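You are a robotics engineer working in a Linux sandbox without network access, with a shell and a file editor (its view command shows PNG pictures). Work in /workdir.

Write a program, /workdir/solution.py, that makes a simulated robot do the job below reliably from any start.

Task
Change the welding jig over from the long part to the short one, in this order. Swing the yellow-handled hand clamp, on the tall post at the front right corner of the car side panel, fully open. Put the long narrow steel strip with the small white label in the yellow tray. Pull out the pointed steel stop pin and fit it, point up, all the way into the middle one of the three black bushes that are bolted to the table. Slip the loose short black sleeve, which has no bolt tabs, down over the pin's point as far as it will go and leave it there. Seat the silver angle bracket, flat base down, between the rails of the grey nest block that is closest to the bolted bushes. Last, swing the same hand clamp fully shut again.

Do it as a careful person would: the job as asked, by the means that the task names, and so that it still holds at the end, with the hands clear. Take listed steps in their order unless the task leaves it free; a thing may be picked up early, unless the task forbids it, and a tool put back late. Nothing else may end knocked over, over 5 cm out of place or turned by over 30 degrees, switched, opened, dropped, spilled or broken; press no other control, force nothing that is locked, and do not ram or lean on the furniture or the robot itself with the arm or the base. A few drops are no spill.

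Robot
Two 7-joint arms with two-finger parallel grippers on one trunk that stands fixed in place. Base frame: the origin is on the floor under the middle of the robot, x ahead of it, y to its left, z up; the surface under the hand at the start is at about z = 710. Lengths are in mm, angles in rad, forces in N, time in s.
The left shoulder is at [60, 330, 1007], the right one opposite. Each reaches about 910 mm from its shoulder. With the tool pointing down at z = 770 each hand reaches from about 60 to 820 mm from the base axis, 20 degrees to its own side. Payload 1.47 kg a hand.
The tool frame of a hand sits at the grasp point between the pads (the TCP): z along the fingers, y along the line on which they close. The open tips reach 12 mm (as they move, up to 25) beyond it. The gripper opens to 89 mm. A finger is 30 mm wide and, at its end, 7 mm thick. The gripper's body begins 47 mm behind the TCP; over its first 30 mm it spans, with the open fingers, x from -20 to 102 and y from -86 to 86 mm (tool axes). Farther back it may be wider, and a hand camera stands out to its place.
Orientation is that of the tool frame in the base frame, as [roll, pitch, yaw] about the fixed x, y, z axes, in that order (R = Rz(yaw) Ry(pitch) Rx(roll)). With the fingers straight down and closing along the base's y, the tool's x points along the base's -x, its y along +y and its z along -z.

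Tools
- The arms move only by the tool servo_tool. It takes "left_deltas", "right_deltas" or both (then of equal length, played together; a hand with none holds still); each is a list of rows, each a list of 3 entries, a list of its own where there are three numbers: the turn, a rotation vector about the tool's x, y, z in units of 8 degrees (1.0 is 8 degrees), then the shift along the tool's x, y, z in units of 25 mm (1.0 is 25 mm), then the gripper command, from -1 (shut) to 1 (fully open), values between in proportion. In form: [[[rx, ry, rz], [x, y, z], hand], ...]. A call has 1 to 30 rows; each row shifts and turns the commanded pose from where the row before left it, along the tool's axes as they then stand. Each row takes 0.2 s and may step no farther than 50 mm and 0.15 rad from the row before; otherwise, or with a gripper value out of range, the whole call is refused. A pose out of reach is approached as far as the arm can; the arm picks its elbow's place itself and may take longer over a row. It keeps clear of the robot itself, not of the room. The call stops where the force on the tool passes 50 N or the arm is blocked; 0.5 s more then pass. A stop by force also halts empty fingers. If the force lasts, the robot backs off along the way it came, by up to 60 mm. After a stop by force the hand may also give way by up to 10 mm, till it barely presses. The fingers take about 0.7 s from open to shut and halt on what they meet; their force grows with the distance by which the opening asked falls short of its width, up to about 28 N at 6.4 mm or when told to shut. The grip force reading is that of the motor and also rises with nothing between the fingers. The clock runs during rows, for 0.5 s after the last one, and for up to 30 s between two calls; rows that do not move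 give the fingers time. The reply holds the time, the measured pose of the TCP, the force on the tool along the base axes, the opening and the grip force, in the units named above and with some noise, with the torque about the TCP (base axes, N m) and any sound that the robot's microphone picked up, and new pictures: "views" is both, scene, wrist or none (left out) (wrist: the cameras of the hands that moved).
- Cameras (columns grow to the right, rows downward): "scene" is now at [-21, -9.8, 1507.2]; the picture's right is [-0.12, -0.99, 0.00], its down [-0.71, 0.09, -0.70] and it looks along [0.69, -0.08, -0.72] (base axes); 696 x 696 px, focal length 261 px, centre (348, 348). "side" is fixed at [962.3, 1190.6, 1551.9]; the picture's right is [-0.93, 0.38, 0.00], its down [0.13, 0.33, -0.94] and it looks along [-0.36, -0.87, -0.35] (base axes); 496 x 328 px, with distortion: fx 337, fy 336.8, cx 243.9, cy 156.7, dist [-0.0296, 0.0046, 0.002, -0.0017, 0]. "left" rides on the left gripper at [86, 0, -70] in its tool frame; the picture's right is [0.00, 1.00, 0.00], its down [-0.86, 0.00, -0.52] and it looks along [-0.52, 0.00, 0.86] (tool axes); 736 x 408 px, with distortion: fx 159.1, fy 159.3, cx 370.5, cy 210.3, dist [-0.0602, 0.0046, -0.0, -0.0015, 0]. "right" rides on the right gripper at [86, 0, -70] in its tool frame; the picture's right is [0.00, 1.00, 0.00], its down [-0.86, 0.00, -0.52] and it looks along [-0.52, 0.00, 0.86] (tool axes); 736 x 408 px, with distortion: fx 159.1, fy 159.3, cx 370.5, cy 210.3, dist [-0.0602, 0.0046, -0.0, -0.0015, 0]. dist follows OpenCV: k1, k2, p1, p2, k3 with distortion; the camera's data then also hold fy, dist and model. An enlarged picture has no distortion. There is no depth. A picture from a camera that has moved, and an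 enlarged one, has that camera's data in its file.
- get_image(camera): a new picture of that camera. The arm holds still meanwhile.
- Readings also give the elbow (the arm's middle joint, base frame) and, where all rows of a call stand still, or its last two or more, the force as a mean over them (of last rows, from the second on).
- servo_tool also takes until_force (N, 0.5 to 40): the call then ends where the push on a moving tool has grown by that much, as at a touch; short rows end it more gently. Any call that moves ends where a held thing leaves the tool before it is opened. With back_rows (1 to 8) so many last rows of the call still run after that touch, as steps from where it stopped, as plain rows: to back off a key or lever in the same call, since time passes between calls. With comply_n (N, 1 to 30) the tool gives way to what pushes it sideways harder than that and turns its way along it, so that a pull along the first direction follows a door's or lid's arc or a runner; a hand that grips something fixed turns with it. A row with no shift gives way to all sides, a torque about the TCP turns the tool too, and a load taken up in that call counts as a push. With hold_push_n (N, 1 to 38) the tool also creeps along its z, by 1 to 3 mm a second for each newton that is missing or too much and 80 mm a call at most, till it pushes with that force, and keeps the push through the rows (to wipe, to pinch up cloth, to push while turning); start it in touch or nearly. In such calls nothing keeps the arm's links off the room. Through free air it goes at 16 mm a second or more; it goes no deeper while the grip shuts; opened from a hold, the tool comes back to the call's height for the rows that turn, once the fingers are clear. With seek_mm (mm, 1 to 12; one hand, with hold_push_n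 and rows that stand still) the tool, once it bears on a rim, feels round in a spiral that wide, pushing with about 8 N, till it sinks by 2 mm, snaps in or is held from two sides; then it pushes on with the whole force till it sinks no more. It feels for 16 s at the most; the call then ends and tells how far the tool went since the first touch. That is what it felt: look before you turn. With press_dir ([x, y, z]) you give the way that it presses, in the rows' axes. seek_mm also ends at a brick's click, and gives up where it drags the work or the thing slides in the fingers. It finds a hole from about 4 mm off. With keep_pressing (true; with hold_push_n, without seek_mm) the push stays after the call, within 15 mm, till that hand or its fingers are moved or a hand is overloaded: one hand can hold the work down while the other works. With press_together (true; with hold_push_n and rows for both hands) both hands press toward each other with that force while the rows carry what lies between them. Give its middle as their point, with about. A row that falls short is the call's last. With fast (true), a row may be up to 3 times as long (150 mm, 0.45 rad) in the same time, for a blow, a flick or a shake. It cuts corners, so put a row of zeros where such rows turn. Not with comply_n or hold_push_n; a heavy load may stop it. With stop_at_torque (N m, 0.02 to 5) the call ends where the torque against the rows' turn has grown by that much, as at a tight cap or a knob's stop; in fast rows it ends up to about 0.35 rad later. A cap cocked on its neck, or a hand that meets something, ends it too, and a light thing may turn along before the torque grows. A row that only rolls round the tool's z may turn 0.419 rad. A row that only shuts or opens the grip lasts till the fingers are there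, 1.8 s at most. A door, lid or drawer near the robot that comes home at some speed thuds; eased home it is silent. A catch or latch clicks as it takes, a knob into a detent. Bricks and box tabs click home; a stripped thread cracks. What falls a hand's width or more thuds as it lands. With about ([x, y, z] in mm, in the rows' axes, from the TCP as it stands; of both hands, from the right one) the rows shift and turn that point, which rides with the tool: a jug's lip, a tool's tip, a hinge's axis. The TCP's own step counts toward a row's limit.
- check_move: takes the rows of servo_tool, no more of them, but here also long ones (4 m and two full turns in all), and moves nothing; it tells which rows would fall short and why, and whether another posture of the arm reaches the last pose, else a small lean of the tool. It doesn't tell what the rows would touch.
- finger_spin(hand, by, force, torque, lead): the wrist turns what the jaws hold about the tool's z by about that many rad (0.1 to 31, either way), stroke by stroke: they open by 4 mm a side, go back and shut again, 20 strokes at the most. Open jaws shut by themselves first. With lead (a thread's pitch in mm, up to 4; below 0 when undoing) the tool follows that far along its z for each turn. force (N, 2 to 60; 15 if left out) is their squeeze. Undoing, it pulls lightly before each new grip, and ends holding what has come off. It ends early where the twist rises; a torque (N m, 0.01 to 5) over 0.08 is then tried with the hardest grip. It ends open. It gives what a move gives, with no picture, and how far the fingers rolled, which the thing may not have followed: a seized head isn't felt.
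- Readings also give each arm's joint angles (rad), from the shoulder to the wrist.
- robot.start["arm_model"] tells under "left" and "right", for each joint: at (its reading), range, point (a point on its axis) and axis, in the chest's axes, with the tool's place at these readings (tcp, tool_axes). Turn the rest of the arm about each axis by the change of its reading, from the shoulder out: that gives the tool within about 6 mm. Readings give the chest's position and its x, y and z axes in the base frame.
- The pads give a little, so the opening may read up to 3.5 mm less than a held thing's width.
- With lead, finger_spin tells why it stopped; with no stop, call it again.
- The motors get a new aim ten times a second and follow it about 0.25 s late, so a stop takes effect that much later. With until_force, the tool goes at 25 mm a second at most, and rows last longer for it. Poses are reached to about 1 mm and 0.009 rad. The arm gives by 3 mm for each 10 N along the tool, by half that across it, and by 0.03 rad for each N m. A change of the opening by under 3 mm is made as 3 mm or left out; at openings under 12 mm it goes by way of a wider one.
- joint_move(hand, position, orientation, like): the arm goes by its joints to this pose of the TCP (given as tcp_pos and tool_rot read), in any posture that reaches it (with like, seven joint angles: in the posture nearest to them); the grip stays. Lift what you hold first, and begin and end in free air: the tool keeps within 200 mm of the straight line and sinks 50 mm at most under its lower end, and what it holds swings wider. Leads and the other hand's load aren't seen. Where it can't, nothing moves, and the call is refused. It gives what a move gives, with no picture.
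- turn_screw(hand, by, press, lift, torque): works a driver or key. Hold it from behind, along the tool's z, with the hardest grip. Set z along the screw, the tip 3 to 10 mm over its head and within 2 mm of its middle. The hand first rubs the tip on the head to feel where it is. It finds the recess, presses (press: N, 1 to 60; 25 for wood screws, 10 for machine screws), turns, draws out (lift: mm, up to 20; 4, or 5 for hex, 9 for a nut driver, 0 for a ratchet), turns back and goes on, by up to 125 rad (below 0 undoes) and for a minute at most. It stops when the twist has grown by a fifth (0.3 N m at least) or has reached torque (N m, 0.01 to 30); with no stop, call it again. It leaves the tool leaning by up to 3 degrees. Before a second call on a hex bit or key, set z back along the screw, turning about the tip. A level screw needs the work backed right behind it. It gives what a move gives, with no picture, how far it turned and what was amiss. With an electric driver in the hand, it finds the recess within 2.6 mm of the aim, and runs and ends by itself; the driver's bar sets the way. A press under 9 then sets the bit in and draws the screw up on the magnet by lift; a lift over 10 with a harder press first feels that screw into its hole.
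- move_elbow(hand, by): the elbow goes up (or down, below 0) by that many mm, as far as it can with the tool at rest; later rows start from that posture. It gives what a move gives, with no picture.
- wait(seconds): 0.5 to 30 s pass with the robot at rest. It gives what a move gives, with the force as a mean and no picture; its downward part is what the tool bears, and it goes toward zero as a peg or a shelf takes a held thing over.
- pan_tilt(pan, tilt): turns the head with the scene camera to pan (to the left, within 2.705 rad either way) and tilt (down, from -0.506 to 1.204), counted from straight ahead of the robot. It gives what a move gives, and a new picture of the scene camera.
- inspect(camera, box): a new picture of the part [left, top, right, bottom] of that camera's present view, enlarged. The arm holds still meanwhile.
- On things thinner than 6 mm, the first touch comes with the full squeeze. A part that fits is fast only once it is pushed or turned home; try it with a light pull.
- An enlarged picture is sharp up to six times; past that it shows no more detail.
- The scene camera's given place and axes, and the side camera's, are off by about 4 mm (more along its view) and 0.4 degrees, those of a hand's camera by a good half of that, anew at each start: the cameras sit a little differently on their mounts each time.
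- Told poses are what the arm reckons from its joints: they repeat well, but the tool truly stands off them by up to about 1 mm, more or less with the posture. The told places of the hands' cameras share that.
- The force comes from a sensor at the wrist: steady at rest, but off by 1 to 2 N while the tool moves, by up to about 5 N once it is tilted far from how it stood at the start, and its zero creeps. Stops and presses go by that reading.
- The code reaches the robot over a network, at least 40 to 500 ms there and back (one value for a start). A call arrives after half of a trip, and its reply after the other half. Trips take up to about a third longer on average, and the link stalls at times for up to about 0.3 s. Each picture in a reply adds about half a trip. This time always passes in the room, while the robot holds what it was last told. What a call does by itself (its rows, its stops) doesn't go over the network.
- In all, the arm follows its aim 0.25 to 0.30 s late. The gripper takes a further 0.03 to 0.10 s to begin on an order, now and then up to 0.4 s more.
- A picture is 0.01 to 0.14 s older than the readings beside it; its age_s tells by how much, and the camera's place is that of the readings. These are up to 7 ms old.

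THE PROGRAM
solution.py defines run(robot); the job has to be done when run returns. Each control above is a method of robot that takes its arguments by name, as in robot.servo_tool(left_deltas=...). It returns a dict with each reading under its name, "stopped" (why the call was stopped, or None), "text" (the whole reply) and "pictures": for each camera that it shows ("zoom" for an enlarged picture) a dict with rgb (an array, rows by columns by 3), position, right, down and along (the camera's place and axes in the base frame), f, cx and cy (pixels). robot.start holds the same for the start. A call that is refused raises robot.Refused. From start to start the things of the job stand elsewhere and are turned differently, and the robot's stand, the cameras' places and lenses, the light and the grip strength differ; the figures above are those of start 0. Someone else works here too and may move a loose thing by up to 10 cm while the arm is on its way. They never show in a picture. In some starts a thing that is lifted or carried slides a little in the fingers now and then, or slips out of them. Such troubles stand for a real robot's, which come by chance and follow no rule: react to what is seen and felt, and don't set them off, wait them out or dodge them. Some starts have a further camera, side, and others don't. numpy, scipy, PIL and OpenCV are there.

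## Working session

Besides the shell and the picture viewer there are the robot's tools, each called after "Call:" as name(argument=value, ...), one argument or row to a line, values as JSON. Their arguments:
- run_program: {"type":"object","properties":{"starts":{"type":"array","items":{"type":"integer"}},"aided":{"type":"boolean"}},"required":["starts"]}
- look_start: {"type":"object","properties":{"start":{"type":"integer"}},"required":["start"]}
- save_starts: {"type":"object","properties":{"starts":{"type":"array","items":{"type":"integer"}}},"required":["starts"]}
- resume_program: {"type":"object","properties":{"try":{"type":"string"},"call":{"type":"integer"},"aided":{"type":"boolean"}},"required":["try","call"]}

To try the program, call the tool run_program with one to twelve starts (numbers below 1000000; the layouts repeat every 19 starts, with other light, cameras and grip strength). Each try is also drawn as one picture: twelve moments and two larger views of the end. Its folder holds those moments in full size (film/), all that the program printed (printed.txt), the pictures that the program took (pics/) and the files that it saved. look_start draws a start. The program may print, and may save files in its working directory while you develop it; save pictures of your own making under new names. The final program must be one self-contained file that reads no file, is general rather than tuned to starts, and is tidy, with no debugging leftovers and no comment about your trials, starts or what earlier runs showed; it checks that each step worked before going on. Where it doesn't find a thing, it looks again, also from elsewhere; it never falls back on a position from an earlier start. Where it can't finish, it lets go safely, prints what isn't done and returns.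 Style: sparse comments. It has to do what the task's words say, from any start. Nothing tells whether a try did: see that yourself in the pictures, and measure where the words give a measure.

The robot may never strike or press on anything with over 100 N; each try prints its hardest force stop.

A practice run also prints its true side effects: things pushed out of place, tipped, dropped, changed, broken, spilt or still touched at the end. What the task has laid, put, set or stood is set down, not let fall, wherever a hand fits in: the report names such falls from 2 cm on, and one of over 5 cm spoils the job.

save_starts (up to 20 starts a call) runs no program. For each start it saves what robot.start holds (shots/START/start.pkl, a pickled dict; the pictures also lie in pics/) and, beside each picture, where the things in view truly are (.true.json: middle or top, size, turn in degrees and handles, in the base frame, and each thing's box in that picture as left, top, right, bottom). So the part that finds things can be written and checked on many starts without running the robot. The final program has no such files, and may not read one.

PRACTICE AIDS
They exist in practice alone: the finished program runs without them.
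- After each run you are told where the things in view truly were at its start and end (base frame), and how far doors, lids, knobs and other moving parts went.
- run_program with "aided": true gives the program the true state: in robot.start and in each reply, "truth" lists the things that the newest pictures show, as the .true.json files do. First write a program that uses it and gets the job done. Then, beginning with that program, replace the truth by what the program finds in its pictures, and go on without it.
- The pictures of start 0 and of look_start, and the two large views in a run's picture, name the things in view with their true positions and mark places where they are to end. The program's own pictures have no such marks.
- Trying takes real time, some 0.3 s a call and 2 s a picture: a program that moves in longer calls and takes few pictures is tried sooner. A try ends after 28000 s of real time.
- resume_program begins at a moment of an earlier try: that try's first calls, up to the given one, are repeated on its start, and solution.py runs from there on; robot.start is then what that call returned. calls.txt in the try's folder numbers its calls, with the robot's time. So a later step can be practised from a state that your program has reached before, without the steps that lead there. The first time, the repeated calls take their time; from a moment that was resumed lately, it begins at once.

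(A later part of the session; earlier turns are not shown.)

```bash
cd /workdir && cat src/60_job.py
```

```text
# ---------------------------------------------------------------- seeing

SEEN, FOUND = 0.55, 0.62


class Eyes:
    def __init__(self, robot, jig):
        self.robot, self.jig = robot, jig
        self.head, self.tilt = None, None

    def zoom(self, point, radius, tilt=0.8):
        """An enlarged picture from the head."""
        if tilt != self.tilt:
            self.head, self.tilt = View(self.robot.pan_tilt(pan=0, tilt=tilt)["pictures"]["scene"]), tilt
        return View(self.robot.inspect(camera="scene", box=self.head.box(np.array(point, float), radius))["pictures"]["zoom"])

    def tiles(self, close=False):
        if close:
            return [self.zoom(p, 190, 0.95) for p in grid([280, 560], np.arange(-480, 700, 230), [TABLE])]
        return [self.zoom(p, 280) for p in grid([480], [-300, 100, 500], [TABLE])]

    def stage(self, view, *but):
        view.scenery = [(thing.shape, thing.pose) for thing in self.jig.known(*but)]
        return view

    def candidates(self, thing, views, rests):
        """The likely poses of a thing in the views, best first, apart from each other and from known things."""
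        jig, found, kept = self.jig, [], []
        for view in views:
            for spots, tilt in jig.floors(thing, jig.table(6)):
                for rest in rests:
                    found += thing.hunt(self.stage(view, thing), rest, spots, tilt)
        found = [(support - 0.12 * sum(length(pose.p - p) < 25 for p in thing.doubts), pose) for support, pose in found]
        taken = [other.middle()[:2] for other in jig.known(thing, jig.tray, *jig.nests)]
        for support, pose in sorted(found, key=lambda f: -f[0]):
            middle = pose.at(thing.centre)[:2]
            if support > FOUND and all(length(middle - p) > 22 for p in taken):
                kept.append(pose)
                taken.append(middle)
        return kept

    def fixtures(self, make, views, count):
        things = []
        for pose in self.candidates(make(), views, make().rests)[:count]:
            things.append(make())
            things[-1].pose = pose
        return things

    def spot_clamp(self, view):
        places = grid(np.arange(500, 1000, 25), np.arange(-600, 600, 6), np.arange(1000, 1350, 6))
        support, pose = max(self.jig.clamp.spot(view, places), key=lambda f: f[0], default=(0, None))
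        if support > FOUND:
            self.jig.clamp.pose = pose
            self.jig.post.pose = self.jig.clamp.level()
        return support > FOUND

    def spot(self, thing, views, rests):
        """Seeks a loose thing on the table, and the pin in the bushes as well."""
        thing.pose, thing.rough = None, True
        for bush in self.jig.bushes if thing is self.jig.pin else ():
            for view in views:
                pose, support = thing.match(self.stage(view), bush.pose, [9, 9, 1, 1, 1, 0], 2 if bush.rough else 5)
                if support > FOUND and view.clear(pose.at([[0, 0, 40], [0, 0, 80]])).all():
                    thing.pose = pose
                    return True
        thing.pose = next(iter(self.candidates(thing, views, rests)), None)
        return thing.pose is not None

    def sight(self, arm, thing, view=None):
        """Places a thing anew from the hand's camera; tells whether it is about where it was thought to be."""
        reach = 20 if thing.rough else 8
        view = self.stage(view or arm.look(thing.middle(), thing.radius + reach), thing)
        pose, support = thing.match(view, thing.pose, [reach, reach, 2, 2, 2, 8], reach / 3)
        if support < 0.8 and thing.grasps:
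            tilted, better = thing.match(view, thing.pose, [reach, reach, 10, 20, 20, 20], reach / 3)
            pose, support = (tilted, better) if better > support + 0.05 else (pose, support)
        if support < SEEN:
            return False
        if thing.rough and thing in self.jig.bushes + self.jig.nests:
            for other in self.jig.known(thing, self.jig.clamp):
                other.pose += (pose.p - thing.pose.p) * other.rough
        thing.pose, thing.rough = pose, False
        return True

    def in_hand(self, arm, view):
        """Sees how the load sits between the fingers."""
        part, grasp = arm.load, arm.grasp
        part.pose = arm.pose @ grasp.tool.inverse()
        self.stage(view, part)
        pose, support = part.match(view, part.pose, [4, 1.5, 4, 2, 4, 2], 1.5, arm.pose.R)
        if support < 0.75:
            slid, better = part.match(view, part.pose, [15, 1.5, 15, 4, 25, 4], 5, arm.pose.R)
            pose, support = (slid, better) if better > support + 0.03 else (pose, support)
        if support > 0.45:
            part.pose, arm.grasp = pose, Grasp(pose.inverse() @ arm.pose, grasp.width)


# ---------------------------------------------------------------- the job

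class Job:
    def __init__(self, robot):
        self.jig, self.arms = Jig(), [Arm(robot, "left"), Arm(robot, "right")]
        self.eyes = Eyes(robot, self.jig)
        self.bush = self.nest = None

    def travel(self, arm, goal):
        for other in self.arms:
            if other is not arm:
                self.park(other)
        arm.move(*self.jig.route(arm, goal))

    def park(self, arm):
        if not arm.near(arm.home, 10):
            try:
                arm.move(*self.jig.route(arm, arm.home))
            except Trouble:
                arm.unwind()

    def nearest(self, point):
        return min(self.arms, key=lambda arm: length(arm.shoulder - point))

    def viewpoints(self, arm=None):
        """Ever more thorough sets of pictures of the table: from the head, then from the hands."""
        for other in self.arms:
            self.park(other)
        yield self.eyes.tiles()
        yield self.eyes.tiles(close=True)
        for spot in grid([330, 500], [-350, -120, 120, 350], [TABLE]):
            scout = self.nearest(spot)
            self.travel(scout, Pose(spot + 170 * Z, leaning(azimuth(spot - scout.shoulder), rad(10))))
            yield [scout.look(spot, 220)]

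    def find(self, thing):
        for views in self.viewpoints():
            if self.eyes.spot(thing, views, thing.rests):
                return
        raise Trouble(f"the {thing.name} is not to be seen")

    def survey(self):
        jig, eyes = self.jig, self.eyes
        for arm in self.arms:
            arm.unwind()
            if not arm.calibrate():
                arm.move(Pose(arm.home.p + 60 * X, tool_axes(0)))
                arm.calibrate()
        if not any(eyes.spot_clamp(eyes.zoom([760, y, 1230], radius, tilt))
                   for tilt, radius in ((0.8, 280), (0.35, 220)) for y in (-100, -400, 200)):
            raise Trouble("the hand clamp is not to be seen")
        views = []
        for more in self.viewpoints():
            views += more
            jig.bushes, jig.nests = [], []
            jig.bushes, jig.nests = eyes.fixtures(make_bush, views, 3), eyes.fixtures(make_nest, views, 2)
            if len(jig.bushes) == 3 and len(jig.nests) == 2:
                break
        if len(jig.bushes) < 3 or not jig.nests:
            raise Trouble("the bushes and nests are not all to be seen")
        self.bush = min(jig.bushes, key=lambda a: sum(length(a.pose.p - b.pose.p) for b in jig.bushes))
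        self.nest = min(jig.nests, key=lambda a: min(length(a.pose.p - b.pose.p) for b in jig.bushes))
        for thing in jig.tray, jig.pin, jig.sleeve, jig.bracket, jig.strip:
            eyes.spot(thing, views, thing.rests[:1])

    # ------------------------------------------------------------ the hand clamp

    def sight_clamp(self, views):
        clamp = self.jig.clamp
        level = clamp.level().R
        spread, step = ([20, 20, 20, 1, 4, 4], 6) if clamp.rough else ([2, 2, 2, 0.3, 30, 0.3], 5)
        pose, _ = fit(views[0], clamp.shape, clamp.pose, spread, step, level)
        pose, support = refine(views, clamp.shape, pose, spread, level, 5)
        if support < 0.45:
            raise Trouble("the hand clamp is not where it was expected")
        clamp.pose, clamp.rough = pose, False
        self.jig.post.pose = clamp.level()

    def handle_grasp(self, arm, lean):
        """A hold on the handle, in its axes, that the arm can keep over the whole swing."""
        clamp = self.jig.clamp
        side = -np.sign(arm.shoulder[1] - clamp.pose.p[1])
        for twist, tip, radius in grid([0, 20], [98, 108, 88], [150, 128]):
            tool = Pose(radius * Z, leaning(side * rad(twist), rad(tip)))
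            arc = [clamp.level() @ Pose(R=turn(a * Y)) @ tool for a in np.linspace(clamp.lean(), lean, 6)]
            if arm.reaches([backed(arc[0], 100), backed(arc[0], -8), *arc, backed(arc[-1], 100)]):
                return tool
        raise Trouble("the hand clamp is out of reach")

    def pull_handle(self, arm, lean):
        """Swings the handle that is held until it meets its stop near that lean."""
        clamp, start = self.jig.clamp, arm.aim
        axle, swing = clamp.level().R[:, 1], lean - clamp.lean()

        def arc(first, last, step):
            angles = np.linspace(first, last, int(abs(last - first) / rad(step)) + 2)[1:]
            return [start.turned(axle * a, clamp.pose.p) for a in angles]

        free = np.sign(swing) * max(abs(swing) - rad(4), 0)
        stopped = arm.play(arc(0, free, 2))
        stopped = stopped or arm.play(arc(free, swing + np.sign(swing) * rad(7), 0.7), until_force=22)
        clamp.pose = clamp.pose.turned(axle * (rotvec(arm.pose.R @ start.R.T) @ axle), clamp.pose.p)
        return stopped

    def swing(self, lean):
        clamp = self.jig.clamp
        arm = self.nearest(clamp.pose.p)
        side = np.sign(arm.shoulder[1] - clamp.pose.p[1])
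        stage = clamp.level() @ Pose([-150, side * 250, 50], leaning(-side * rad(40), rad(85)))
        for other in self.arms:
            self.park(other)
        arm.width = OPEN
        arm.unwind()
        arm.move(stage)
        try:
            views = []
            if clamp.rough:
                middle = clamp.pose.at(90 * Z)
                arm.move(backed(Pose(middle, clamp.level().R @ leaning(-side * rad(30), rad(75))), 170))
                views.append(arm.look(middle, 150))
                self.sight_clamp(views)
            tool = self.handle_grasp(arm, lean)
            arm.move(backed(clamp.pose @ tool, 100))
            self.sight_clamp([arm.look(clamp.pose.at(90 * Z), 140), *views])
            arm.move(backed(clamp.pose @ tool, 60))
            if arm.feel(clamp.pose @ tool, 8, 15):
                raise Trouble("the hand met something before the handle")
            arm.grip(0)
            if not arm.holding(27.4):
                raise Trouble("the fingers missed the handle")
            self.pull_handle(arm, lean)
        finally:
            arm.aim = arm.pose
            arm.grip(OPEN)
            arm.move(backed(arm.aim, 100))
            view = arm.look(clamp.pose.at(90 * Z), 140)
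            arm.move(stage)
            arm.unwind()
        self.sight_clamp([view])
        return abs(clamp.lean() - lean) < rad(2.5)

    # ------------------------------------------------------------ the parts

    def approach(self, part, place):
        """Brings a hand over the part and makes sure of it; gives the place it can be taken to and the plan."""
        jig = self.jig
        for _ in range(6):
            if not part.pose:
                self.find(part)
            stop, plan = place, jig.plan(self.arms, part, part.pose, place, part.grasps)
            if not plan:
                stop = jig.relay(self.arms, part, place)
                plan = jig.plan(self.arms, part, part.pose, stop, part.grasps)
            if not plan and not part.rough:
                part.pose = None
                raise Trouble(f"there is no room to take the {part.name}")
            arm, grasp = plan[1:3] if plan else (self.nearest(part.pose.p), None)
            hover = backed(part.pose @ grasp.tool, HOVER) if plan else self.vantage(arm, part)
            arm.width = grasp.gap if plan else OPEN
            if length(hover.p - arm.pose.p) > 35 or length(rotvec(hover.R @ arm.pose.R.T)) > 0.3:
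                self.travel(arm, hover)
            else:
                arm.move(hover)
            before = part.middle()
            if not self.eyes.sight(arm, part):
                part.doubts.append(part.pose.p)
                self.eyes.spot(part, [arm.look(before, 190)], part.rests[:1])
            elif plan and length(part.middle() - before) < 4 and jig.tightness(part, part.pose, grasp) < np.inf:
                return stop, plan
        raise Trouble(f"the {part.name} cannot be made out")

    def vantage(self, arm, thing):
        middle = thing.middle()
        return backed(Pose(middle, leaning(azimuth(middle - arm.shoulder), rad(12))), 125)

    def pick(self, arm, part, grasp):
        tool = part.pose @ grasp.tool
        arm.move(backed(tool, 45))
        blocked = arm.feel(backed(tool, 10), 5, 12) or arm.feel(tool, 5, 4)
        if blocked and length(arm.pose.p - tool.p) > 3:
            raise Trouble(f"the hand met something beside the {part.name}")
        arm.grip(0)
        if not arm.holding(grasp.width):
            raise Trouble(f"the fingers missed the {part.name}")
        held = part.pose.inverse() @ arm.pose
        arm.load, arm.grasp = part, Grasp(held + held.R[:, 1] * ((grasp.tool.p - held.p) @ held.R[:, 1]), grasp.width)
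        if arm.feel(arm.aim + 36 * Z, 20, 8):
            raise Trouble(f"the {part.name} did not come along")

    def aim_load(self, arm, place, goal):
        """Sees the load and its target in one picture; tells whether the target is there."""
        part, target = arm.load, place.target
        if not arm.holding(arm.grasp.width):
            raise Trouble(f"the {part.name} has left the fingers")
        part.pose = arm.pose @ arm.grasp.tool.inverse()
        things = [part, target] if target else [part]
        middle = np.mean([thing.middle() for thing in things], axis=0)
        view = arm.look(middle, max(length(t.middle() - middle) + t.radius + 15 * t.rough for t in things))
        self.eyes.in_hand(arm, view)
        return not target or self.eyes.sight(arm, target, view)

    def carry(self, arm, place, goal):
        """Brings the load over its place, also if that has moved; gives the goal that it is over."""
        part = arm.load
        for _ in range(4):
            self.travel(arm, place.frame() @ goal @ arm.grasp.tool + (place.entry + 18) * Z)
            before = place.frame().p
            if not self.aim_load(arm, place, goal):
                if place.target is not self.jig.tray:
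                    raise Trouble(f"the {place.target.name} cannot be made out")
                if not self.eyes.spot(place.target, [arm.look(before, 260)], place.target.rests):
                    self.find(place.target)
            elif length(place.frame().p - before) < 25 and self.jig.tightness(part, place.frame() @ goal, arm.grasp) < np.inf:
                return goal
            plan = self.jig.plan([arm], part, None, place, [arm.grasp])
            if not plan:
                break
            goal = plan[3]
        raise Trouble(f"the {part.name} cannot be put down as it is held")

    def lower(self, arm, place, goal):
        """Feels the load down into its place, trying round about if it lands on a rim."""
        part = arm.load
        for attempt, offset in enumerate([0 * Z, 0 * Z, *ring(0.8, 4), *ring(1.5, 6, 0.5)]):
            if attempt % 3 == 1 or attempt == 0:
                arm.move(place.frame() @ goal @ arm.grasp.tool + (place.entry + 7) * Z)
                self.aim_load(arm, place, goal)
            tool = place.frame() @ goal @ arm.grasp.tool + offset
            arm.settle(tool + (place.entry + 2) * Z, place.play)
            arm.feel(arm.aim + -(place.entry + 35) * Z, 8, 2.4)
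            if not arm.holding(arm.grasp.width):
                raise Trouble(f"the {part.name} has left the fingers")
            if arm.pose.p[2] - tool.p[2] < place.entry / 3:
                return
            arm.move(Pose(arm.pose.p * [1, 1, 0] + (tool.p[2] + place.entry + 7) * Z, arm.pose.R))
        raise Trouble(f"the {part.name} does not go in")

    def release(self, arm):
        part, gap = arm.load, arm.grasp.gap
        part.pose, arm.load = arm.pose @ arm.grasp.tool.inverse(), None
        arm.aim = arm.pose
        arm.grip(gap)
        arm.move(backed(arm.aim, 25), step=12)
        arm.move(backed(arm.aim, HOVER - 25))
        if not self.eyes.sight(arm, part):
            part.pose = None

    def recover(self, arm):
        """Frees the hand: what it still holds is set down, and it is drawn back."""
        arm.aim = arm.pose
        if arm.load and arm.holding(arm.grasp.width):
            try:
                stop = self.jig.on_table(arm.load, arm.pose.p, 2)
                plan = self.jig.plan([arm], arm.load, None, stop, [arm.grasp])
                if plan:
                    self.travel(arm, plan[3] @ arm.grasp.tool + 20 * Z)
            except Trouble:
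                pass
            arm.feel(arm.aim + (TABLE - arm.aim.p[2]) * Z, 5, 4)
            return self.release(arm)
        if arm.load:
            arm.load.pose, arm.load = None, None
        if arm.width == 0:
            arm.grip(min(arm.opening + 22, OPEN))
        if arm.pose.p[2] < TABLE + 130:
            arm.move(backed(arm.aim, 50))

    def transfer(self, part, make_place, target):
        if not target.pose:
            self.find(target)
        place = make_place()
        stop, (_, arm, grasp, goal) = self.approach(part, place)
        if not place.holds(part, part.pose):
            try:
                self.pick(arm, part, grasp)
                self.lower(arm, stop, self.carry(arm, stop, goal))
                self.release(arm)
            except Trouble:
                self.recover(arm)
                raise
        return part.pose and place.holds(part, part.pose)

    def steps(self):
        jig = self.jig
        return [
            ("open the hand clamp", lambda: self.swing(HANDLE_LEAN - HANDLE_SWING)),
            ("put the strip in the tray", lambda: self.transfer(jig.strip, lambda: in_tray(jig.strip, jig.tray), jig.tray)),
            ("fit the pin into the middle bush", lambda: self.transfer(jig.pin, lambda: in_bush(self.bush), self.bush)),
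            ("slip the sleeve over the pin", lambda: self.transfer(jig.sleeve, lambda: on_pin(self.bush), self.bush)),
            ("seat the bracket in the nest", lambda: self.transfer(jig.bracket, lambda: in_nest(self.nest), self.nest)),
            ("shut the hand clamp", lambda: self.swing(HANDLE_LEAN)),
        ]


def persist(robot, action, attempts):
    for _ in range(attempts):
        try:
            if action():
                return True
        except (Trouble, robot.Refused) as trouble:
            print("Trouble:", trouble)
    return False


def run(robot):
    job = Job(robot)
    steps = job.steps()
    if persist(robot, lambda: job.survey() or True, 2):
        while steps and persist(robot, steps[0][1], 4):
            print("Done:", steps.pop(0)[0])
    for arm in job.arms:
        persist(robot, lambda: job.park(arm) or True, 2)
    for name, _ in steps:
        print("Not done:", name)
```

```bash
cd /workdir && cat x_log.py; cat x_exp.py; cat x_e2.py; cat t7.py; cat dev.py
```

```text
import time as _time, pickle as _pickle, os as _os, traceback as _tb
np.set_printoptions(precision=1,suppress=True,linewidth=200)
_L=[];_S={'t':0,'n':0,'truth':{},'calls':0}
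def log(*a): _L.append(f"{_S['t']:6.1f} #{_S['calls']} "+' '.join(str(x) for x in a))
def _draw(view,items):
    im=view.rgb[...,::-1].copy()
    for sh,pose in items:
        pts,px,n=view.edges(sh,pose)
        if not len(px): continue
        off,sure=view.offsets(px,n,max(1.6,.6*view.scale(pose.p)))
        for (u,v),s in zip(px,sure): cv2.circle(im,(int(round(u*16)),int(round(v*16))),14,(0,255,0) if s>.3 else (0,0,255),-1,cv2.LINE_AA,4)
    return im
_NAMES=dict(strip='test coupon',pin='locating pin',sleeve='spare bush',bracket='gusset bracket',tray='pin tray',nest='right bracket nest',bush='middle pin bush',clamp='front right hand clamp')
def _true(th):
    t=_S['truth'].get(_NAMES.get(th.name))
    if not t or not th.pose: return ''
    if th.name=='clamp': return f"err {th.pose.p-t['pivot']} now {t['now']}"
    if 'centre' in t: return f"err {th.middle()-t['centre']} tilt {t['tilt']} yaw {t['yaw']}"
    return f"err {th.pose.p-t['top']}"
def _ps(p): return f"{p.p} tilt {np.degrees(angle(p.R[:,2],Z)):.1f} yaw {np.degrees(azimuth(p.R[:,0])):.1f}" if p else None
def _keep(tag,view,things,guess=None):
    _S['n']+=1;f=f"{_S['n']:03d}_{tag}"
    cv2.imwrite(f+'.jpg',_draw(view,[(t.shape,t.pose) for t in things if t.pose]),[1,85])
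    _pickle.dump(dict(png=cv2.imencode('.png',view.rgb)[1],cam=(view.camera.p,view.camera.R),focal=view.focal,centre=view.centre,tool=[(p.p,p.R) for _,p in view.blinds],open=getattr(view,'opening',None),poses={t.name:(t.pose.p,t.pose.R) for t in things if t.pose},guess=guess and (guess.p,guess.R),known=[(t.name,t.pose.p,t.pose.R) for t in _S['jig'].known()]),open(f+'.pkl','wb'))
    return f
class _Robot:
    def __init__(s,r): s.r=r;s.start=r.start;s.Refused=r.Refused;_S['truth'].update({t['name']:t for t in r.start.get('truth',[])})
    def __getattr__(s,n):
        def f(**k):
            o=getattr(s.r,n)(**k);_S['calls']+=1;_S['t']=o.get('t',_S['t']);_S['truth'].update({t['name']:t for t in o.get('truth') or []})
            if o.get('stopped') and 'changed by' not in o['stopped']: log('   STOP',n,o['stopped'][:170])
            for l in o['text'].split('\n'):
                if 'sound' in l or 'heard' in l or 'fall short' in l: log('   >',l[:200])
            return o
        return f
def _wrap(cls,name,after):
    old=getattr(cls,name)
    def new(self,*a,**k):
        try: r=old(self,*a,**k)
        except Trouble as e: log(name,'TROUBLE',e);raise
        if after: after(self,r,*a,**k)
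        return r
    setattr(cls,name,new)
_sup=[]
_wrap(Thing,'match',lambda s,r,*a,**k:_sup.append(round(r[1],2)))
_wrap(Arm,'look',lambda s,r,*a:setattr(r,'opening',s.opening))
_wrap(Arm,'calibrate',lambda s,r:log('calib',s.side,r,s.mount.p))
_wrap(Arm,'grip',lambda s,r,w:log('grip',s.side,round(w),'->',s.opening,'p',s.pose.p,'f',s.force,'q',np.array(s.reply[s.side+'_joint angles'])))
_wrap(Arm,'feel',lambda s,r,g,f,st:log('feel',f,r,'left',g.p-s.pose.p,'f',s.force,'tq',np.array(s.reply[s.side+'_ft_torque'])*10))
_wrap(Arm,'settle',lambda s,r,g,t:log('settle',g.p-s.pose.p,np.degrees(rotvec(g.R@s.pose.R.T))))
def _pl(s,r,arms,part,start,place,holds):
    if start is part.pose or start is None:
        t=r and (part.pose@r[2].tool);u=r and place.frame()@r[3]@r[2].tool
        log('plan',part.name,r and (round(float(r[0]),1),r[1].side,'w',r[2].width,'lean',round(np.degrees(angle(t.R[:,2],-Z))),'head',round(np.degrees(azimuth(t.R[:,0]))),'->',round(np.degrees(angle(u.R[:,2],-Z))),round(np.degrees(azimuth(u.R[:,0])))))
_wrap(Jig,'plan',_pl)
_sight=Eyes.sight
def _sight2(s,arm,thing,view=None):
    view=view or arm.look(thing.middle(),thing.radius+(20 if thing.rough else 8));_sup.clear();b=thing.pose
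    r=_sight(s,arm,thing,view);log('sight',thing.name,r,_sup,'d',thing.pose.p-b.p,_ps(thing.pose),_true(thing),_keep(thing.name,view,[thing]+[arm.load]*bool(arm.load),b));return r
Eyes.sight=_sight2
_inh=Eyes.in_hand
def _inh2(s,arm,view):
    _sup.clear();b=arm.grasp.tool.inverse();_inh(s,arm,view);a=arm.grasp.tool.inverse()
    log('in hand',arm.load.name,_sup,'d',a.at(arm.load.centre)-b.at(arm.load.centre),np.degrees(rotvec(a.R@b.R.T)),_true(arm.load))
Eyes.in_hand=_inh2
_wrap(Eyes,'spot',lambda s,r,t,v,rs:log('spot',t.name,len(v),r,_ps(t.pose),_true(t),_keep('spot_'+t.name,v[0],[t]) if len(v)==1 else ''))
_wrap(Job,'sight_clamp',lambda s,r,v:log('clamp',len(v),s.jig.clamp.pose.p,'lean',round(np.degrees(s.jig.clamp.lean()),1),'yaw',round(np.degrees(azimuth(s.jig.clamp.level().R[:,0])),1),_true(s.jig.clamp),_keep('clamp',v[0],[s.jig.clamp])))
_wrap(Job,'handle_grasp',lambda s,r,*a:log('handle grasp',r.p,r.R[:,2]*10))
_wrap(Job,'pull_handle',lambda s,r,arm,l:log('pulled',bool(r),round(np.degrees(s.jig.clamp.lean()),1),'f',arm.force,'open',arm.opening))
for _n in 'pick carry lower release recover approach travel'.split(): _wrap(Job,_n,None)
_init=Job.__init__
def _init2(s,r): _init(s,r);_S['jig']=s.jig;_S['job']=s
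Job.__init__=_init2
_run=run;_print=print
def print(*a): log('PRINT',*a);(a[0]!='Done:') and _print(round(_S['t']),*a)
def run(robot):
    t0=_time.process_time()
    try: _run(_Robot(robot))
    except Exception: log(_tb.format_exc());_print(_tb.format_exc()[-600:])
    finally:
        open('log.txt','w').write('\n'.join(_L)+'\n');_print('t',round(_S['t']),'calls',_S['calls'],'cpu',round(_time.process_time()-t0))
np.set_printoptions(precision=1,suppress=True,linewidth=200)
def bare(robot,side,width):
    a=Arm.__new__(Arm);a.robot=robot;a.side=side;a.shoulder=np.array([60,330 if side=='left' else -330,1007.]);a.read(robot.start);a.aim=a.pose;a.width=width;return a
def show(a,tag,name=None):
    t=[{k:v for k,v in t.items() if k in('centre','tilt')} for t in a.reply.get('truth') or [] if t['name'] in(name or ())]
    print(tag,a.pose.p,'f',a.force,'tq',np.array(a.reply[a.side+'_ft_torque'])*10,a.opening,(a.reply['stopped'] or '')[:60],t)
def run(robot):
    a=Arm(robot,'right');a.unwind();np.set_printoptions(precision=1,suppress=True,linewidth=200)
    def jump(p,like):
        a.read(robot.joint_move(hand=a.side,position=list(p.p),orientation=list(Rotation.from_matrix(p.R).as_euler('xyz')),like=like));a.aim=a.pose
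    def tool(level,x,r,ls,lo,tw=0):
        return level@Pose(turn(rad(x)*Y)@(r*Z),leaning(rad(tw),rad(np.interp(x,[-56,19],[lo,ls]))))
    for off in [(0,0),(0,50),(50,-50),(100,0),(100,50),(-50,0)]:
        level=Pose([701+off[0],-75+off[1],1175],turn(rad(5)*Z))
        for l0,l1 in [(19,-56),(-56,19)]:
            st=backed(tool(level,l0,150,85,105),100)+level.R@[0,-150,0]
            try: jump(st,[-1.5,-.6,1.3,1.6,1,.3,-.5])
            except robot.Refused as e: print(off,l0,'refused',e);continue
            out=''
            for c in [(150,85,105),(150,85,120),(140,90,115),(130,92,128),(140,90,115,15)]:
                arc=[tool(level,x,*c) for x in np.linspace(l0,l1+np.sign(l1)*4,7)]
                t=robot.check_move(**a.rows([backed(arc[0],100),backed(arc[0],-5),*arc,backed(arc[-1],100),backed(arc[-1],100)+level.R@[0,-150,0]]))['text']
                out+=' ok' if 'fall short' not in t else ' ['+t.split('fall short: row ')[1].split(';')[0].replace(' at its end (1 is at the shoulder)','').replace('the arm is ','').replace(', ',',')[:34]+']'
            print(off,l0,np.array(a.reply['right_joint angles']),out)
            a.unwind()
from devv import *
from dev import Kin,load
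K=Kin(load(0),'right');rng=np.random.default_rng(0)
def tool(level,x,r,ls,lo,tw=0):
    return level@Pose(turn(rad(x)*Y)@(r*Z),leaning(rad(tw),rad(np.interp(x,[-56,19],[lo,ls]))))
level=Pose([701,-75,1175],turn(rad(5)*Z))
for name,p in [('openstage',backed(tool(level,-56,150,85,105),100)+level.R@[0,-150,0]),('open',tool(level,-56,150,85,105)),('shut',tool(level,19,150,85,105))]:
    S=[]
    for k in range(150):
        q,e=K.ik(p.p,p.R,rng.uniform(K.rng[:,0],K.rng[:,1])*.6)
        if e<.5:
            el=K.fk(q)[2][3];S.append((min((q-K.rng[:,0]).min(),(K.rng[:,1]-q).min()),q,el))
    print(name,p.p)
    for m,q,el in sorted(S,key=lambda s:s[2][1]):
        if m>.5 and el[2]>1050 and q[0]<.9: print(round(m,2),q.round(1),el.round())
import numpy as np, pickle, json, glob, cv2
from scipy.spatial.transform import Rotation as Rot
from scipy.optimize import least_squares
np.set_printoptions(precision=2, suppress=True, linewidth=160)
def rv(v): return Rot.from_rotvec(v).as_matrix()
def unit(v): v=np.asarray(v,float); return v/np.linalg.norm(v)
def rz(a): return rv([0,0,a])
DOWN=np.diag([-1.,1,-1])
def tool(yaw,lean=0.):
    # lean>0: fingers point outward along heading yaw
    return rz(yaw)@rv([0,-lean,0])@DOWN
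class Kin:
    def __init__(s,start,h):
        m=start['arm_model'][h]; s.at=np.array(m['at']); s.rng=np.array(m['range'])
        c=np.array(start['chest position'])
        s.pt=np.array(m['point'])+c; s.ax=np.array([unit(a) for a in m['axis']]); s.tcp=np.array(m['tcp'])+c; s.R=np.array(m['tool_axes']).T
    def fk(s,q):
        R=np.eye(3);t=np.zeros(3);P=[];A=[]
        for i in range(7):
            p=R@s.pt[i]+t;a=R@s.ax[i];P.append(p);A.append(a)
            Q=rv(a*(q[i]-s.at[i]));R=Q@R;t=Q@(t-p)+p
        return R@s.tcp+t,R@s.R,np.array(P),np.array(A)
    def ik(s,p,R,q0,it=100):
        q=np.array(q0,float)
        for k in range(it):
            x,Q,P,A=s.fk(q)
            e=np.r_[p-x,300*Rot.from_matrix(R@Q.T).as_rotvec()]
            if np.linalg.norm(e)<.2: break
            J=np.vstack([np.cross(A,x-P).T,300*A.T])
            dq=J.T@np.linalg.solve(J@J.T+100*np.eye(6),e)
            dq*=min(1,.3/np.abs(dq).max())
            q=np.clip(q+dq,s.rng[:,0]+.03,s.rng[:,1]-.03)
        return q,np.linalg.norm(e)
def load(s): return pickle.load(open(f'/workdir/shots/{s}/start.pkl','rb'))
def truth(s):
    d={}
    for f in glob.glob(f'/workdir/shots/{s%19}/pics/*.true.json'):
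        for t in json.load(open(f))['things']: d[t['name']]=t
    return d
def loadpic(f):
    d=json.load(open(f.replace('.png','.json')))
    d={k:(np.array(v,float) if isinstance(v,list) else v) for k,v in d.items()}
    d['rgb']=cv2.imread(f)[...,::-1].copy(); return d
class Arm:
    def __init__(s,robot,h):
        s.r=robot;s.h=h;s.g=1.;s.upd(robot.start)
    def upd(s,o):
        s.o=o;h=s.h
        s.p=np.array(o[h+'_tcp_pos'],float);s.R=Rot.from_euler('xyz',o[h+'_tool_rot']).as_matrix()
        s.f=np.array(o[h+'_wrist_force']);s.t=np.array(o[h+'_ft_torque']);s.open=o[h+'_opening'];s.q=np.array(o[h+'_joint angles'])
    def rows(s,wps,step=40,turn=.12):
        p,R=s.p,s.R;out=[]
        for P,Q in wps:
            P=np.array(P,float);Q=R if Q is None else Q
            w=Rot.from_matrix(R.T@Q).as_rotvec()
            n=int(max(1,np.ceil(max(np.linalg.norm(P-p)/step,np.linalg.norm(w)/turn))))
            d=(P-p)/n
            for k in range(n):
                out.append([list(w/n/np.radians(8)),list(R.T@d/25),s.g]);R=R@rv(w/n)
            p=P
        return out
    def play(s,rows,**kw):
        for i in range(0,len(rows),30):
            o=s.r.servo_tool(**{s.h+'_deltas':rows[i:i+30]},**kw);s.upd(o)
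            if o['stopped']: break
        return o
    def go(s,p,R=None,step=40,turn=.12,**kw):
        o=s.play(s.rows([(p,R)],step,turn),**kw)
        s.log('go',np.array(p)-s.p,None if R is None else np.degrees(Rot.from_matrix(R@s.R.T).as_rotvec()));return o
    def grip(s,g,**kw):
        s.g=g;o=s.play([[[0,0,0],[0,0,0],g]],**kw);s.log('grip',g);return o
    def log(s,*a):
        print(f"{s.o['t']:.1f}",s.h[0],*a,'p',s.p,'f',s.f,'tq',s.t,'o',s.open,s.o[s.h+'_grip_force'],s.o['stopped'] or '',[l for l in s.o['text'].split('\n') if 'sound' in l or 'hear' in l] or '')
def projd(p,X):
    d=np.asarray(X,float)-p['position'];z=d@p['along'];x=d@p['right']/z;y=d@p['down']/z
    if 'dist' in p:
        k1,k2,p1,p2,k3=p['dist'];r=x*x+y*y;g=1+k1*r+k2*r*r+k3*r**3
        x,y=x*g+2*p1*x*y+p2*(r+2*x*x),y*g+p1*(r+2*y*y)+2*p2*x*y
    return np.stack([p['cx']+p['f']*x,p['cy']+p.get('fy',p['f'])*y],-1)
def handcam(a):
    c=dict(a.r.start['pictures'][a.h]);c['position']=a.p+a.R@[86,0,-70];c['right']=a.R@[0,1,0];c['down']=a.R@[-.857,0,-.515];c['along']=a.R@[-.515,0,.857];return c
def zoom(a,X,k=4):
    u,v=projd(handcam(a),X);w,h=368/k,204/k
    u=np.clip(u,w,736-w);v=np.clip(v,h,408-h)
    o=a.r.inspect(camera=a.h,box=[int(u-w),int(v-h),int(u+w),int(v+h)]);return o['pictures']['zoom']
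FLIP=rz(np.pi)
D=np.radians
BASE=np.diag([1.,-1,-1])
def pose(heading,lean=0.,toward=None):
    t=heading if toward is None else toward
    return rv(lean*np.array([np.sin(t),-np.cos(t),0]))@rz(heading)@BASE
def split(R):
    z=R[:,2];ax=np.cross([0,0,-1.],z);n=np.linalg.norm(ax)
    tilt=ax/n*np.arctan2(n,-z[2]) if n>1e-9 else np.zeros(3)
    Q=rv(-tilt)@R;h=np.arctan2(Q[1,0],Q[0,0])
    return tilt,(h if h>-D(170) else h+2*np.pi)
def _move(s,p,R=None,step=40,turn=.13,**kw):
    R=s.R if R is None else R;p=np.array(p,float)
    t0,h0=split(s.R);t1,h1=split(R)
    n=int(max(1,np.ceil(max(np.linalg.norm(p-s.p)/step,(np.linalg.norm(t1-t0)+abs(h1-h0))/turn))))
    w=[(s.p+(p-s.p)*k,rv(t0+(t1-t0)*k)@rz(h0+(h1-h0)*k)@BASE) for k in np.arange(1,n+1)/n]
    o=s.play(s.rows(w,49,.149),**kw)
    s.log('mv',p-s.p,np.degrees(Rot.from_matrix(R@s.R.T).as_rotvec()));return o
Arm.move=_move
def settle(a,p,R,tol=.35,n=4):
    p=np.array(p,float)
    for k in range(n):
        if np.linalg.norm(a.p-p)<tol: break
        a.play(a.rows([(p,R)])+[[[0,0,0],[0,0,0],a.g]])
    a.log('settle',k,p-a.p,np.degrees(Rot.from_matrix(R@a.R.T).as_rotvec()))
def gv(w): return w/88.7*2-1
def tr(o,n):
    for t in o.get('truth',[]):
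        if t['name']==n: return {k:v for k,v in t.items() if k not in('box','name')}
```

View /workdir/start0/pics/000_side.png

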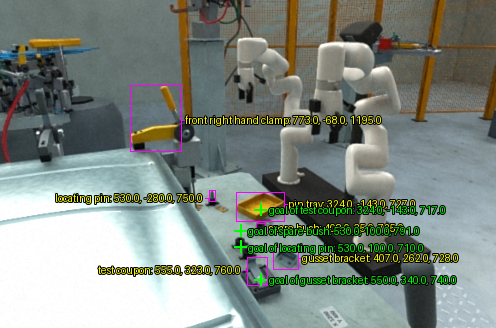

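```bash
cd /workdir && ls runs | tail -20; ls runs/012_start0 | head -50; cat runs/012_start0/log.txt | cut -c1-220
```

```text
008_start10
008_start12
008_start17
008_start18
008_start3
008_start4
008_start5
008_start6
008_start7
008_start8
008_start9
009_start1
010_start1
011_start1
012_start0
012_start1
012_start12
012_start4
013_start12
014_start12
001_clamp.jpg
001_clamp.pkl
002_clamp.jpg
002_clamp.pkl
003_clamp.jpg
003_clamp.pkl
004_strip.jpg
004_strip.pkl
005_tray.jpg
005_tray.pkl
006_tray.jpg
006_tray.pkl
007_strip.jpg
007_strip.pkl
008_pin.jpg
008_pin.pkl
009_pin.jpg
009_pin.pkl
010_bush.jpg
010_bush.pkl
011_bush.jpg
011_bush.pkl
012_pin.jpg
012_pin.pkl
013_sleeve.jpg
013_sleeve.pkl
014_bush.jpg
014_bush.pkl
015_bush.jpg
015_bush.pkl
016_sleeve.jpg
016_sleeve.pkl
017_bracket.jpg
017_bracket.pkl
018_nest.jpg
018_nest.pkl
019_nest.jpg
019_nest.pkl
020_nest.jpg
020_nest.pkl
021_bracket.jpg
021_bracket.pkl
022_clamp.jpg
022_clamp.pkl
023_clamp.jpg
023_clamp.pkl
calls.txt
film
film.png
log.txt
   2.6 #2 calib left True [ 86.2  -1.1 -67.8]
   8.6 #4 calib right True [ 87.8   0.9 -71.9]
  10.4 #9 spot tray 3 True [ 321.5 -146.2  709.6] tilt 0.3 yaw 110.6 err [-2.4 -3.3  0.4] tilt 0 yaw -69.0 
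  10.4 #9 spot pin 3 True [ 528.7 -284.9  708.8] tilt 0.5 yaw 179.2 err [-1.5 -4.6 -1.2] tilt 0 yaw -90.0 
  10.4 #9 spot sleeve 3 True [406.9  31.8 708.9] tilt 0.4 yaw -0.0 err [-1.1 -3.2 -1.1] tilt 0 yaw -128.0 
  10.4 #9 spot bracket 3 True [406.7 259.4 710. ] tilt 1.0 yaw 115.9 err [-0.7 -2.7  0. ] tilt 0 yaw 117.0 
  10.4 #9 spot strip 3 True [554.8 317.8 748.8] tilt 8.3 yaw -89.3 err [-0.4 -3.5  0.6] tilt 10 yaw -90.0 
  58.0 #15 clamp 1 [ 702.5  -74.9 1174.3] lean 18.1 yaw 4.8 err [ 1.5  0.1 -0.7] now -0.0 001_clamp
  58.0 #16 handle grasp [  0.   0. 150.] [9.9 0.  1.4]
  62.2 #18 clamp 2 [ 702.2  -75.  1174.3] lean 18.7 yaw 5.2 err [ 1.2 -0.  -0.7] now -0.0 002_clamp
  67.8 #20 feel 8 False left [0.8 0.5 0.2] f [0.  1.  0.2] tq [-0.1  0.2 -1.3]
  69.5 #21 grip right 0 -> 27.3 p [ 749.8  -70.9 1315.9] f [0.2 2.4 0.2] q [-1.8 -0.9  1.6  1.3  1.3  0.4 -0.4]
  83.0 #24 pulled True -58.8 f [0.6 3.4 0.4] open 27.3
  84.7 #25 grip right 89 -> 88.7 p [ 579.   -87.3 1257.6] f [0.1 0.2 0.3] q [-1.9 -1.4  1.7  1.6  1.3 -1.4  0.5]
  98.0 #30 clamp 1 [ 701.7  -75.5 1176.5] lean -57.9 yaw 5.0 err [ 0.7 -0.5  1.5] now 75.0 003_clamp
  98.0 #30 PRINT Done: open the hand clamp
  98.0 #30 plan strip (2.4, 'left', 'w', 2.8, 'lean', 8, 'head', 1, '->', 0, -69)
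 103.7 #32 sight strip True [0.9] d [-0.9  2.6 -0.5] [553.9 320.4 748.3] tilt 9.3 yaw -90.1 err [-1.1 -0.6  0. ] tilt 10 yaw -90.0 004_strip
 108.0 #34 feel 5 False left [0.2 0.3 0.7] f [ 0.5 -0.1 -0.2] tq [0.1 0.7 0. ]
 109.5 #35 feel 5 False left [ 0.  -0.4  0.8] f [ 0.6 -0.1  0. ] tq [ 0.1  0.9 -0.1]
 111.0 #36 grip left 0 -> 2.9 p [553.9 277.8 786. ] f [0.4 0.1 0. ] q [-0.7  0.5  0.8  2.1 -0.3  0.7  0.3]
 113.4 #37 feel 20 False left [-0.2  0.7  0.6] f [ 0.6 -0.1 -1. ] tq [-0.2  0.9 -0.2]
 118.8 #40 in hand strip [0.76] d [ 0.4 -0.1 -0.2] [ 0.1 -0.6  0.5] err [-0.1  0.5  0.6] tilt 1 yaw -160.0
 118.8 #40 sight tray True [0.88] d [ 1.7  3.5 -1.4] [ 323.2 -142.6  708.2] tilt 0.4 yaw 110.6 err [-0.9  0.3 -1. ] tilt 0 yaw -69.0 005_tray
 121.0 #42 in hand strip [0.83] d [-0.   0.1 -0.2] [-0.3  0.3  0. ] err [-0.8  0.8  0.1] tilt 1 yaw -159.0
 121.0 #42 sight tray True [0.86] d [ 0.2 -0.3 -0.3] [ 323.4 -142.9  708. ] tilt 0.5 yaw 110.7 err [-0.6  0.2 -1.3] tilt 0 yaw -69.0 006_tray
 123.0 #43 settle [0.2 0.8 0.2] [-0.5  0.2  0.2]
 127.4 #44 feel 8 True left [ -0.5   1.7 -36. ] f [0.4 0.2 0.7] tq [0.1 1.  0. ]
 128.7 #45 grip left 25 -> 24.9 p [ 278.2 -160.1  744.7] f [0.4 0.  0. ] q [ 0.4  0.8  0.8  1.9 -0.8  0.8  0.5]
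 133.3 #49 sight strip True [0.91] d [-0.1 -0.4 -0.1] [ 324.  -145.1  714.6] tilt 0.8 yaw -159.4 err [-1.1 -0.3  0.5] tilt 0 yaw -159.0 007_strip
 133.3 #49 PRINT Done: put the strip in the tray
 133.3 #49 plan pin (0.6, 'right', 'w', 18, 'lean', 1, 'head', -1, '->', 0, 45)
 148.5 #54 sight pin True [0.75, 0.38] d [1.7 4.4 1.1] [ 530.4 -280.5  709.9] tilt 0.2 yaw 179.2 err [ 0.4 -0.3 -0.1] tilt 0 yaw -90.0 008_pin
 148.5 #54 plan pin (0.6, 'right', 'w', 18, 'lean', 0, 'head', -1, '->', 0, 45)
 150.7 #56 sight pin True [0.79, 0.79] d [0.2 0.1 0.5] [ 530.6 -280.4  710.4] tilt 0.1 yaw 179.2 err [ 0.6 -0.3  0.4] tilt 0 yaw -90.0 009_pin
 155.1 #58 feel 5 False left [-0.3  0.4 -0.8] f [-0.1 -0.1  0.2] tq [ 0.1 -0.2  0.1]
 156.6 #59 feel 5 False left [ 0.   0.5 -0.4] f [-0.2  0.5  0.1] tq [-0.8 -0.3  0. ]
 158.1 #60 grip right 0 -> 17.7 p [ 530.5 -280.5  775.1] f [-0.1  0.9  0.5] q [-0.7  0.5  0.8  2.2 -0.6  0.7  0.5]
 160.5 #61 feel 20 False left [-0.5  0.2 -0.5] f [ 0.3 -0.3 -1.3] tq [ 0.5  0.5 -0.1]
 165.4 #64 in hand pin [0.82] d [-1.5 -0.   0.6] [ 0.  -0.6  0. ] err [ 0.8 -0.4  0.3] tilt 0 yaw -44.0
 165.4 #64 sight bush True [0.74] d [ 1.9  2.8 -0.7] [531.3  99.6 708. ] tilt 1.4 yaw 0.1 err [ 1.3 -0.4 -2. ] 010_bush
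 167.5 #66 in hand pin [0.9] d [ 0.5 -0.1 -0.5] [ 0.1 -0.7  0. ] err [-0.4 -0.5  1. ] tilt 2 yaw -44.0
 167.5 #66 sight bush True [0.64] d [-1.2 -0.1  0.5] [530.1  99.5 708.5] tilt 0.5 yaw 0.5 err [ 0.1 -0.5 -1.5] 011_bush
 169.6 #67 settle [0.2 0.3 0.2] [-0.3  0.1 -0. ]
 173.8 #68 feel 8 True left [  0.1  -0.  -34.9] f [-0.3  0.6  0. ] tq [-0.8 -0.1 -0.1]
 175.1 #69 grip right 40 -> 40.0 p [529.7  99.5 775.1] f [-0.3  0.6  0.2] q [ 0.1  1.   0.8  1.5 -0.8  1.   0.4]
 178.3 #72 sight pin True [0.83] d [ 0.  -0.2 -0.2] [530.   99.5 710.2] tilt 0.1 yaw -134.5 err [ 1.  -0.4  0.2] tilt 0 yaw -43.0 012_pin
 178.3 #72 PRINT Done: fit the pin into the middle bush
 178.3 #72 plan sleeve (0.1, 'left', 'w', 41, 'lean', 0, 'head', -30, '->', 1, -29)
 193.7 #77 sight sleeve True [0.88] d [-1.7  0.9  1.1] [407.1  35.5 709.3] tilt 0.4 yaw 0.0 err [-1.   0.4 -0.7] tilt 0 yaw -128.0 013_sleeve
 197.9 #79 feel 5 False left [ 0.8 -0.2  0.4] f [0.2 0.2 0.2] tq [-0.4  0.3  0. ]
 199.4 #80 feel 5 False left [ 0.5 -0.6  0.3] f [0.2 0.3 0.1] tq [-0.5  0.2  0. ]
 201.5 #81 grip left 0 -> 41.5 p [406.3  35.7 742.1] f [0.1 0.3 0. ] q [-0.   0.5  0.7  2.3 -0.6  0.6  0.6]
 203.9 #82 feel 20 False left [ 0.4 -0.2  0.6] f [ 0.2  0.2 -2.3] tq [-0.4  0.1  0. ]
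 206.6 #84 in hand sleeve [0.76] d [-0.6  0.  -0.4] [-0.1  2.1 -0. ] err [-1.   0.6 -0.9] tilt 0 yaw -127.0
 206.6 #84 sight bush True [0.79] d [-1.7  1.1 -0.3] [528.5 100.6 708.2] tilt 0.5 yaw -0.3 err [-1.5  0.6 -1.8] 014_bush
 208.6 #86 in hand sleeve [0.8] d [ 0.4 -0.  -0.1] [-0.2 -2.5  0. ] err [-0.4 -0.6 -0.2] tilt 3 yaw -127.0
 208.6 #86 sight bush True [0.75] d [-0.2 -0.1  0.1] [528.3 100.5 708.2] tilt 0.6 yaw -0.4 err [-1.7  0.5 -1.8] 015_bush
 211.9 #88 settle [ 0.2 -0.  -0.1] [-0.  -0.1  0.1]
 214.9 #89 feel 8 True left [  0.2  -0.5 -33.9] f [ 0.7 -0.2 -2. ] tq [-0.2  0.1 -0.1]
 216.2 #90 grip left 63 -> 63.5 p [527.6  99.7 806.7] f [ 0.2  0.2 -0.1] q [-0.3  0.5  0.8  2.  -0.5  0.8  0.3]
 219.3 #93 sight sleeve True [0.91] d [-0.6  0.5  0.1] [528.  100.4 774.3] tilt 1.1 yaw -0.5 err [-1.2  0.2 -0.7] tilt 1 yaw -120.0 016_sleeve
 219.3 #93 PRINT Done: slip the sleeve over the pin
 219.3 #93 plan bracket (2.5, 'left', 'w', 2.9, 'lean', 1, 'head', -64, '->', 1, -90)
 223.2 #95 sight bracket True [0.84] d [-3.2 -1.2  1.6] [405.4 261.1 710.8] tilt 0.4 yaw 116.8 err [-1.7 -0.8  0.8] tilt 0 yaw 117.0 017_bracket
 227.5 #97 feel 5 False left [1.2 0.3 0.2] f [0.2 0.1 0. ] tq [-0.3  0.3  0. ]
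 229.0 #98 feel 5 False left [ 0.3 -0.4 -0.1] f [0. 0. 0.] tq [ 0.   0.  -0.1]
 230.3 #99 grip left 0 -> 2.9 p [384.4 251.3 750.6] f [-0.1  0.3  0. ] q [-0.7  0.1  0.9  2.7 -0.3  0.4 -0.7]
 232.7 #100 feel 20 False left [ 0.8  0.2 -0.2] f [ 0.   0.3 -1.6] tq [-0.6  0.  -0.1]
 235.3 #102 in hand bracket [0.84] d [ 0.1  0.1 -0.1] [-0.1  0.1  0.1] err [-1.8 -1.4  0.4] tilt 2 yaw 90.0
 235.3 #102 sight nest True [0.75] d [-2.1 -0.  -0.6] [548.4 339.1 739.3] tilt 0.4 yaw -90.0 err [-1.6 -0.9 -0.7] 018_nest
 237.5 #104 in hand bracket [0.83] d [-0.  -0.   0.1] [ 0.1 -0.1 -0.1] err [-1.6 -1.1  0.1] tilt 0 yaw 91.0
 237.5 #104 sight nest True [0.71] d [-0.4 -0.2  0.4] [548.  338.9 739.7] tilt 0.6 yaw -89.9 err [-2.  -1.1 -0.3] 019_nest
 241.1 #106 settle [ 0.   0.2 -0.1] [-0.2 -0.  -0.4]
 242.9 #107 feel 8 True left [  0.4   0.1 -43.9] f [ 0.3 -0.6 -1.5] tq [0.4 0.7 0.1]
 245.6 #110 in hand bracket [0.79] d [-0.3 -0.4  0.4] [-0.6 -1.5 -0.4] err [-1.1 -1.2 -0.6] tilt 1 yaw 90.0
 245.6 #110 sight nest True [0.69] d [ 0.1 -0.  -0.2] [548.1 338.9 739.6] tilt 0.4 yaw -90.0 err [-1.9 -1.1 -0.4] 020_nest
 254.4 #116 settle [ 0.4 -0.5  0.5] [ 0.3 -0.3  0.1]
 257.1 #117 feel 8 True left [  0.   -0.7 -33.4] f [ 0.3 -0.2  0. ] tq [0.3 0.3 0.1]
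 258.6 #118 grip left 25 -> 24.9 p [525.1 340.4 779.8] f [ 0.  -0.3 -0.1] q [-0.8  0.4  0.8  2.2 -0.5  0.6 -1.3]
 261.9 #121 sight bracket True [0.81] d [-0.3  0.1  0.7] [548.1 339.3 740.4] tilt 0.3 yaw 89.7 err [-2.1 -0.6  0.4] tilt 0 yaw 90.0 021_bracket
 261.9 #121 PRINT Done: seat the bracket in the nest
 282.0 #128    > right hand would fall short: row 8, 9 (row 8: joint 1 at its end (1 is at the shoulder); short by 35.0 mm and 0.244 rad; another posture of the arm reaches the last pose)
 282.0 #129    > right hand would fall short: row 8, 9 (row 8: joint 1 at its end (1 is at the shoulder); short by 24.0 mm and 0.192 rad; another posture of the arm reaches the last pose)
 282.0 #130    > right hand would fall short: row 8 (row 8: joint 1 at its end (1 is at the shoulder); short by 20.0 mm and 0.14 rad; another posture of the arm reaches the last pose)
 282.0 #131    > right hand would fall short: row 8 (row 8: joint 1 at its end (1 is at the shoulder); short by 11.0 mm and 0.087 rad; another posture of the arm reaches the last pose)
 282.0 #132    > right hand would fall short: row 7, 8, 9 (row 7: joint 1 at its end (1 is at the shoulder); short by 13.0 mm and 0.087 rad; another posture of the arm reaches the last pose)
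 282.0 #133    > right hand would fall short: row 7, 8, 9 (row 7: joint 1 at its end (1 is at the shoulder); short by 4.0 mm and 0.035 rad; another posture of the arm reaches the last pose)
 282.0 #134    > right hand would fall short: row 8 (row 8: joint 1 at its end (1 is at the shoulder); short by 8.0 mm and 0.052 rad; another posture of the arm reaches the last pose)
 282.0 #135 handle grasp [  0.   0. 128.] [9.3 3.4 1.4]
 290.6 #137 clamp 1 [ 702.   -74.9 1175.7] lean -56.8 yaw 4.9 err [1.  0.1 0.7] now 75.0 022_clamp
 296.0 #139 feel 8 False left [ 0.9 -0.1 -0.5] f [-0.4  0.4  0.4] tq [ 0.3  0.8 -0.6]
 297.7 #140 grip right 0 -> 27.3 p [ 594.3  -84.8 1246.1] f [-0.3  0.7  0.4] q [ 2.7 -1.6 -1.5  1.8 -1.3 -1.1 -1.2]
 306.7 #142    > heard: click
 310.8 #143 pulled True 19.9 f [-0.7  2.8  1. ] open 27.3
 312.5 #144 grip right 89 -> 88.7 p [ 741.1  -72.9 1296.9] f [-0.6  0.4  0.2] q [ 3.1 -0.8 -1.5  0.7  1.6 -0.8 -2.6]
 325.3 #149 clamp 1 [ 701.3  -75.7 1174.5] lean 18.4 yaw 4.7 err [ 0.3 -0.7 -0.5] now -0.0 023_clamp
 325.3 #149 PRINT Done: shut the hand clamp
```

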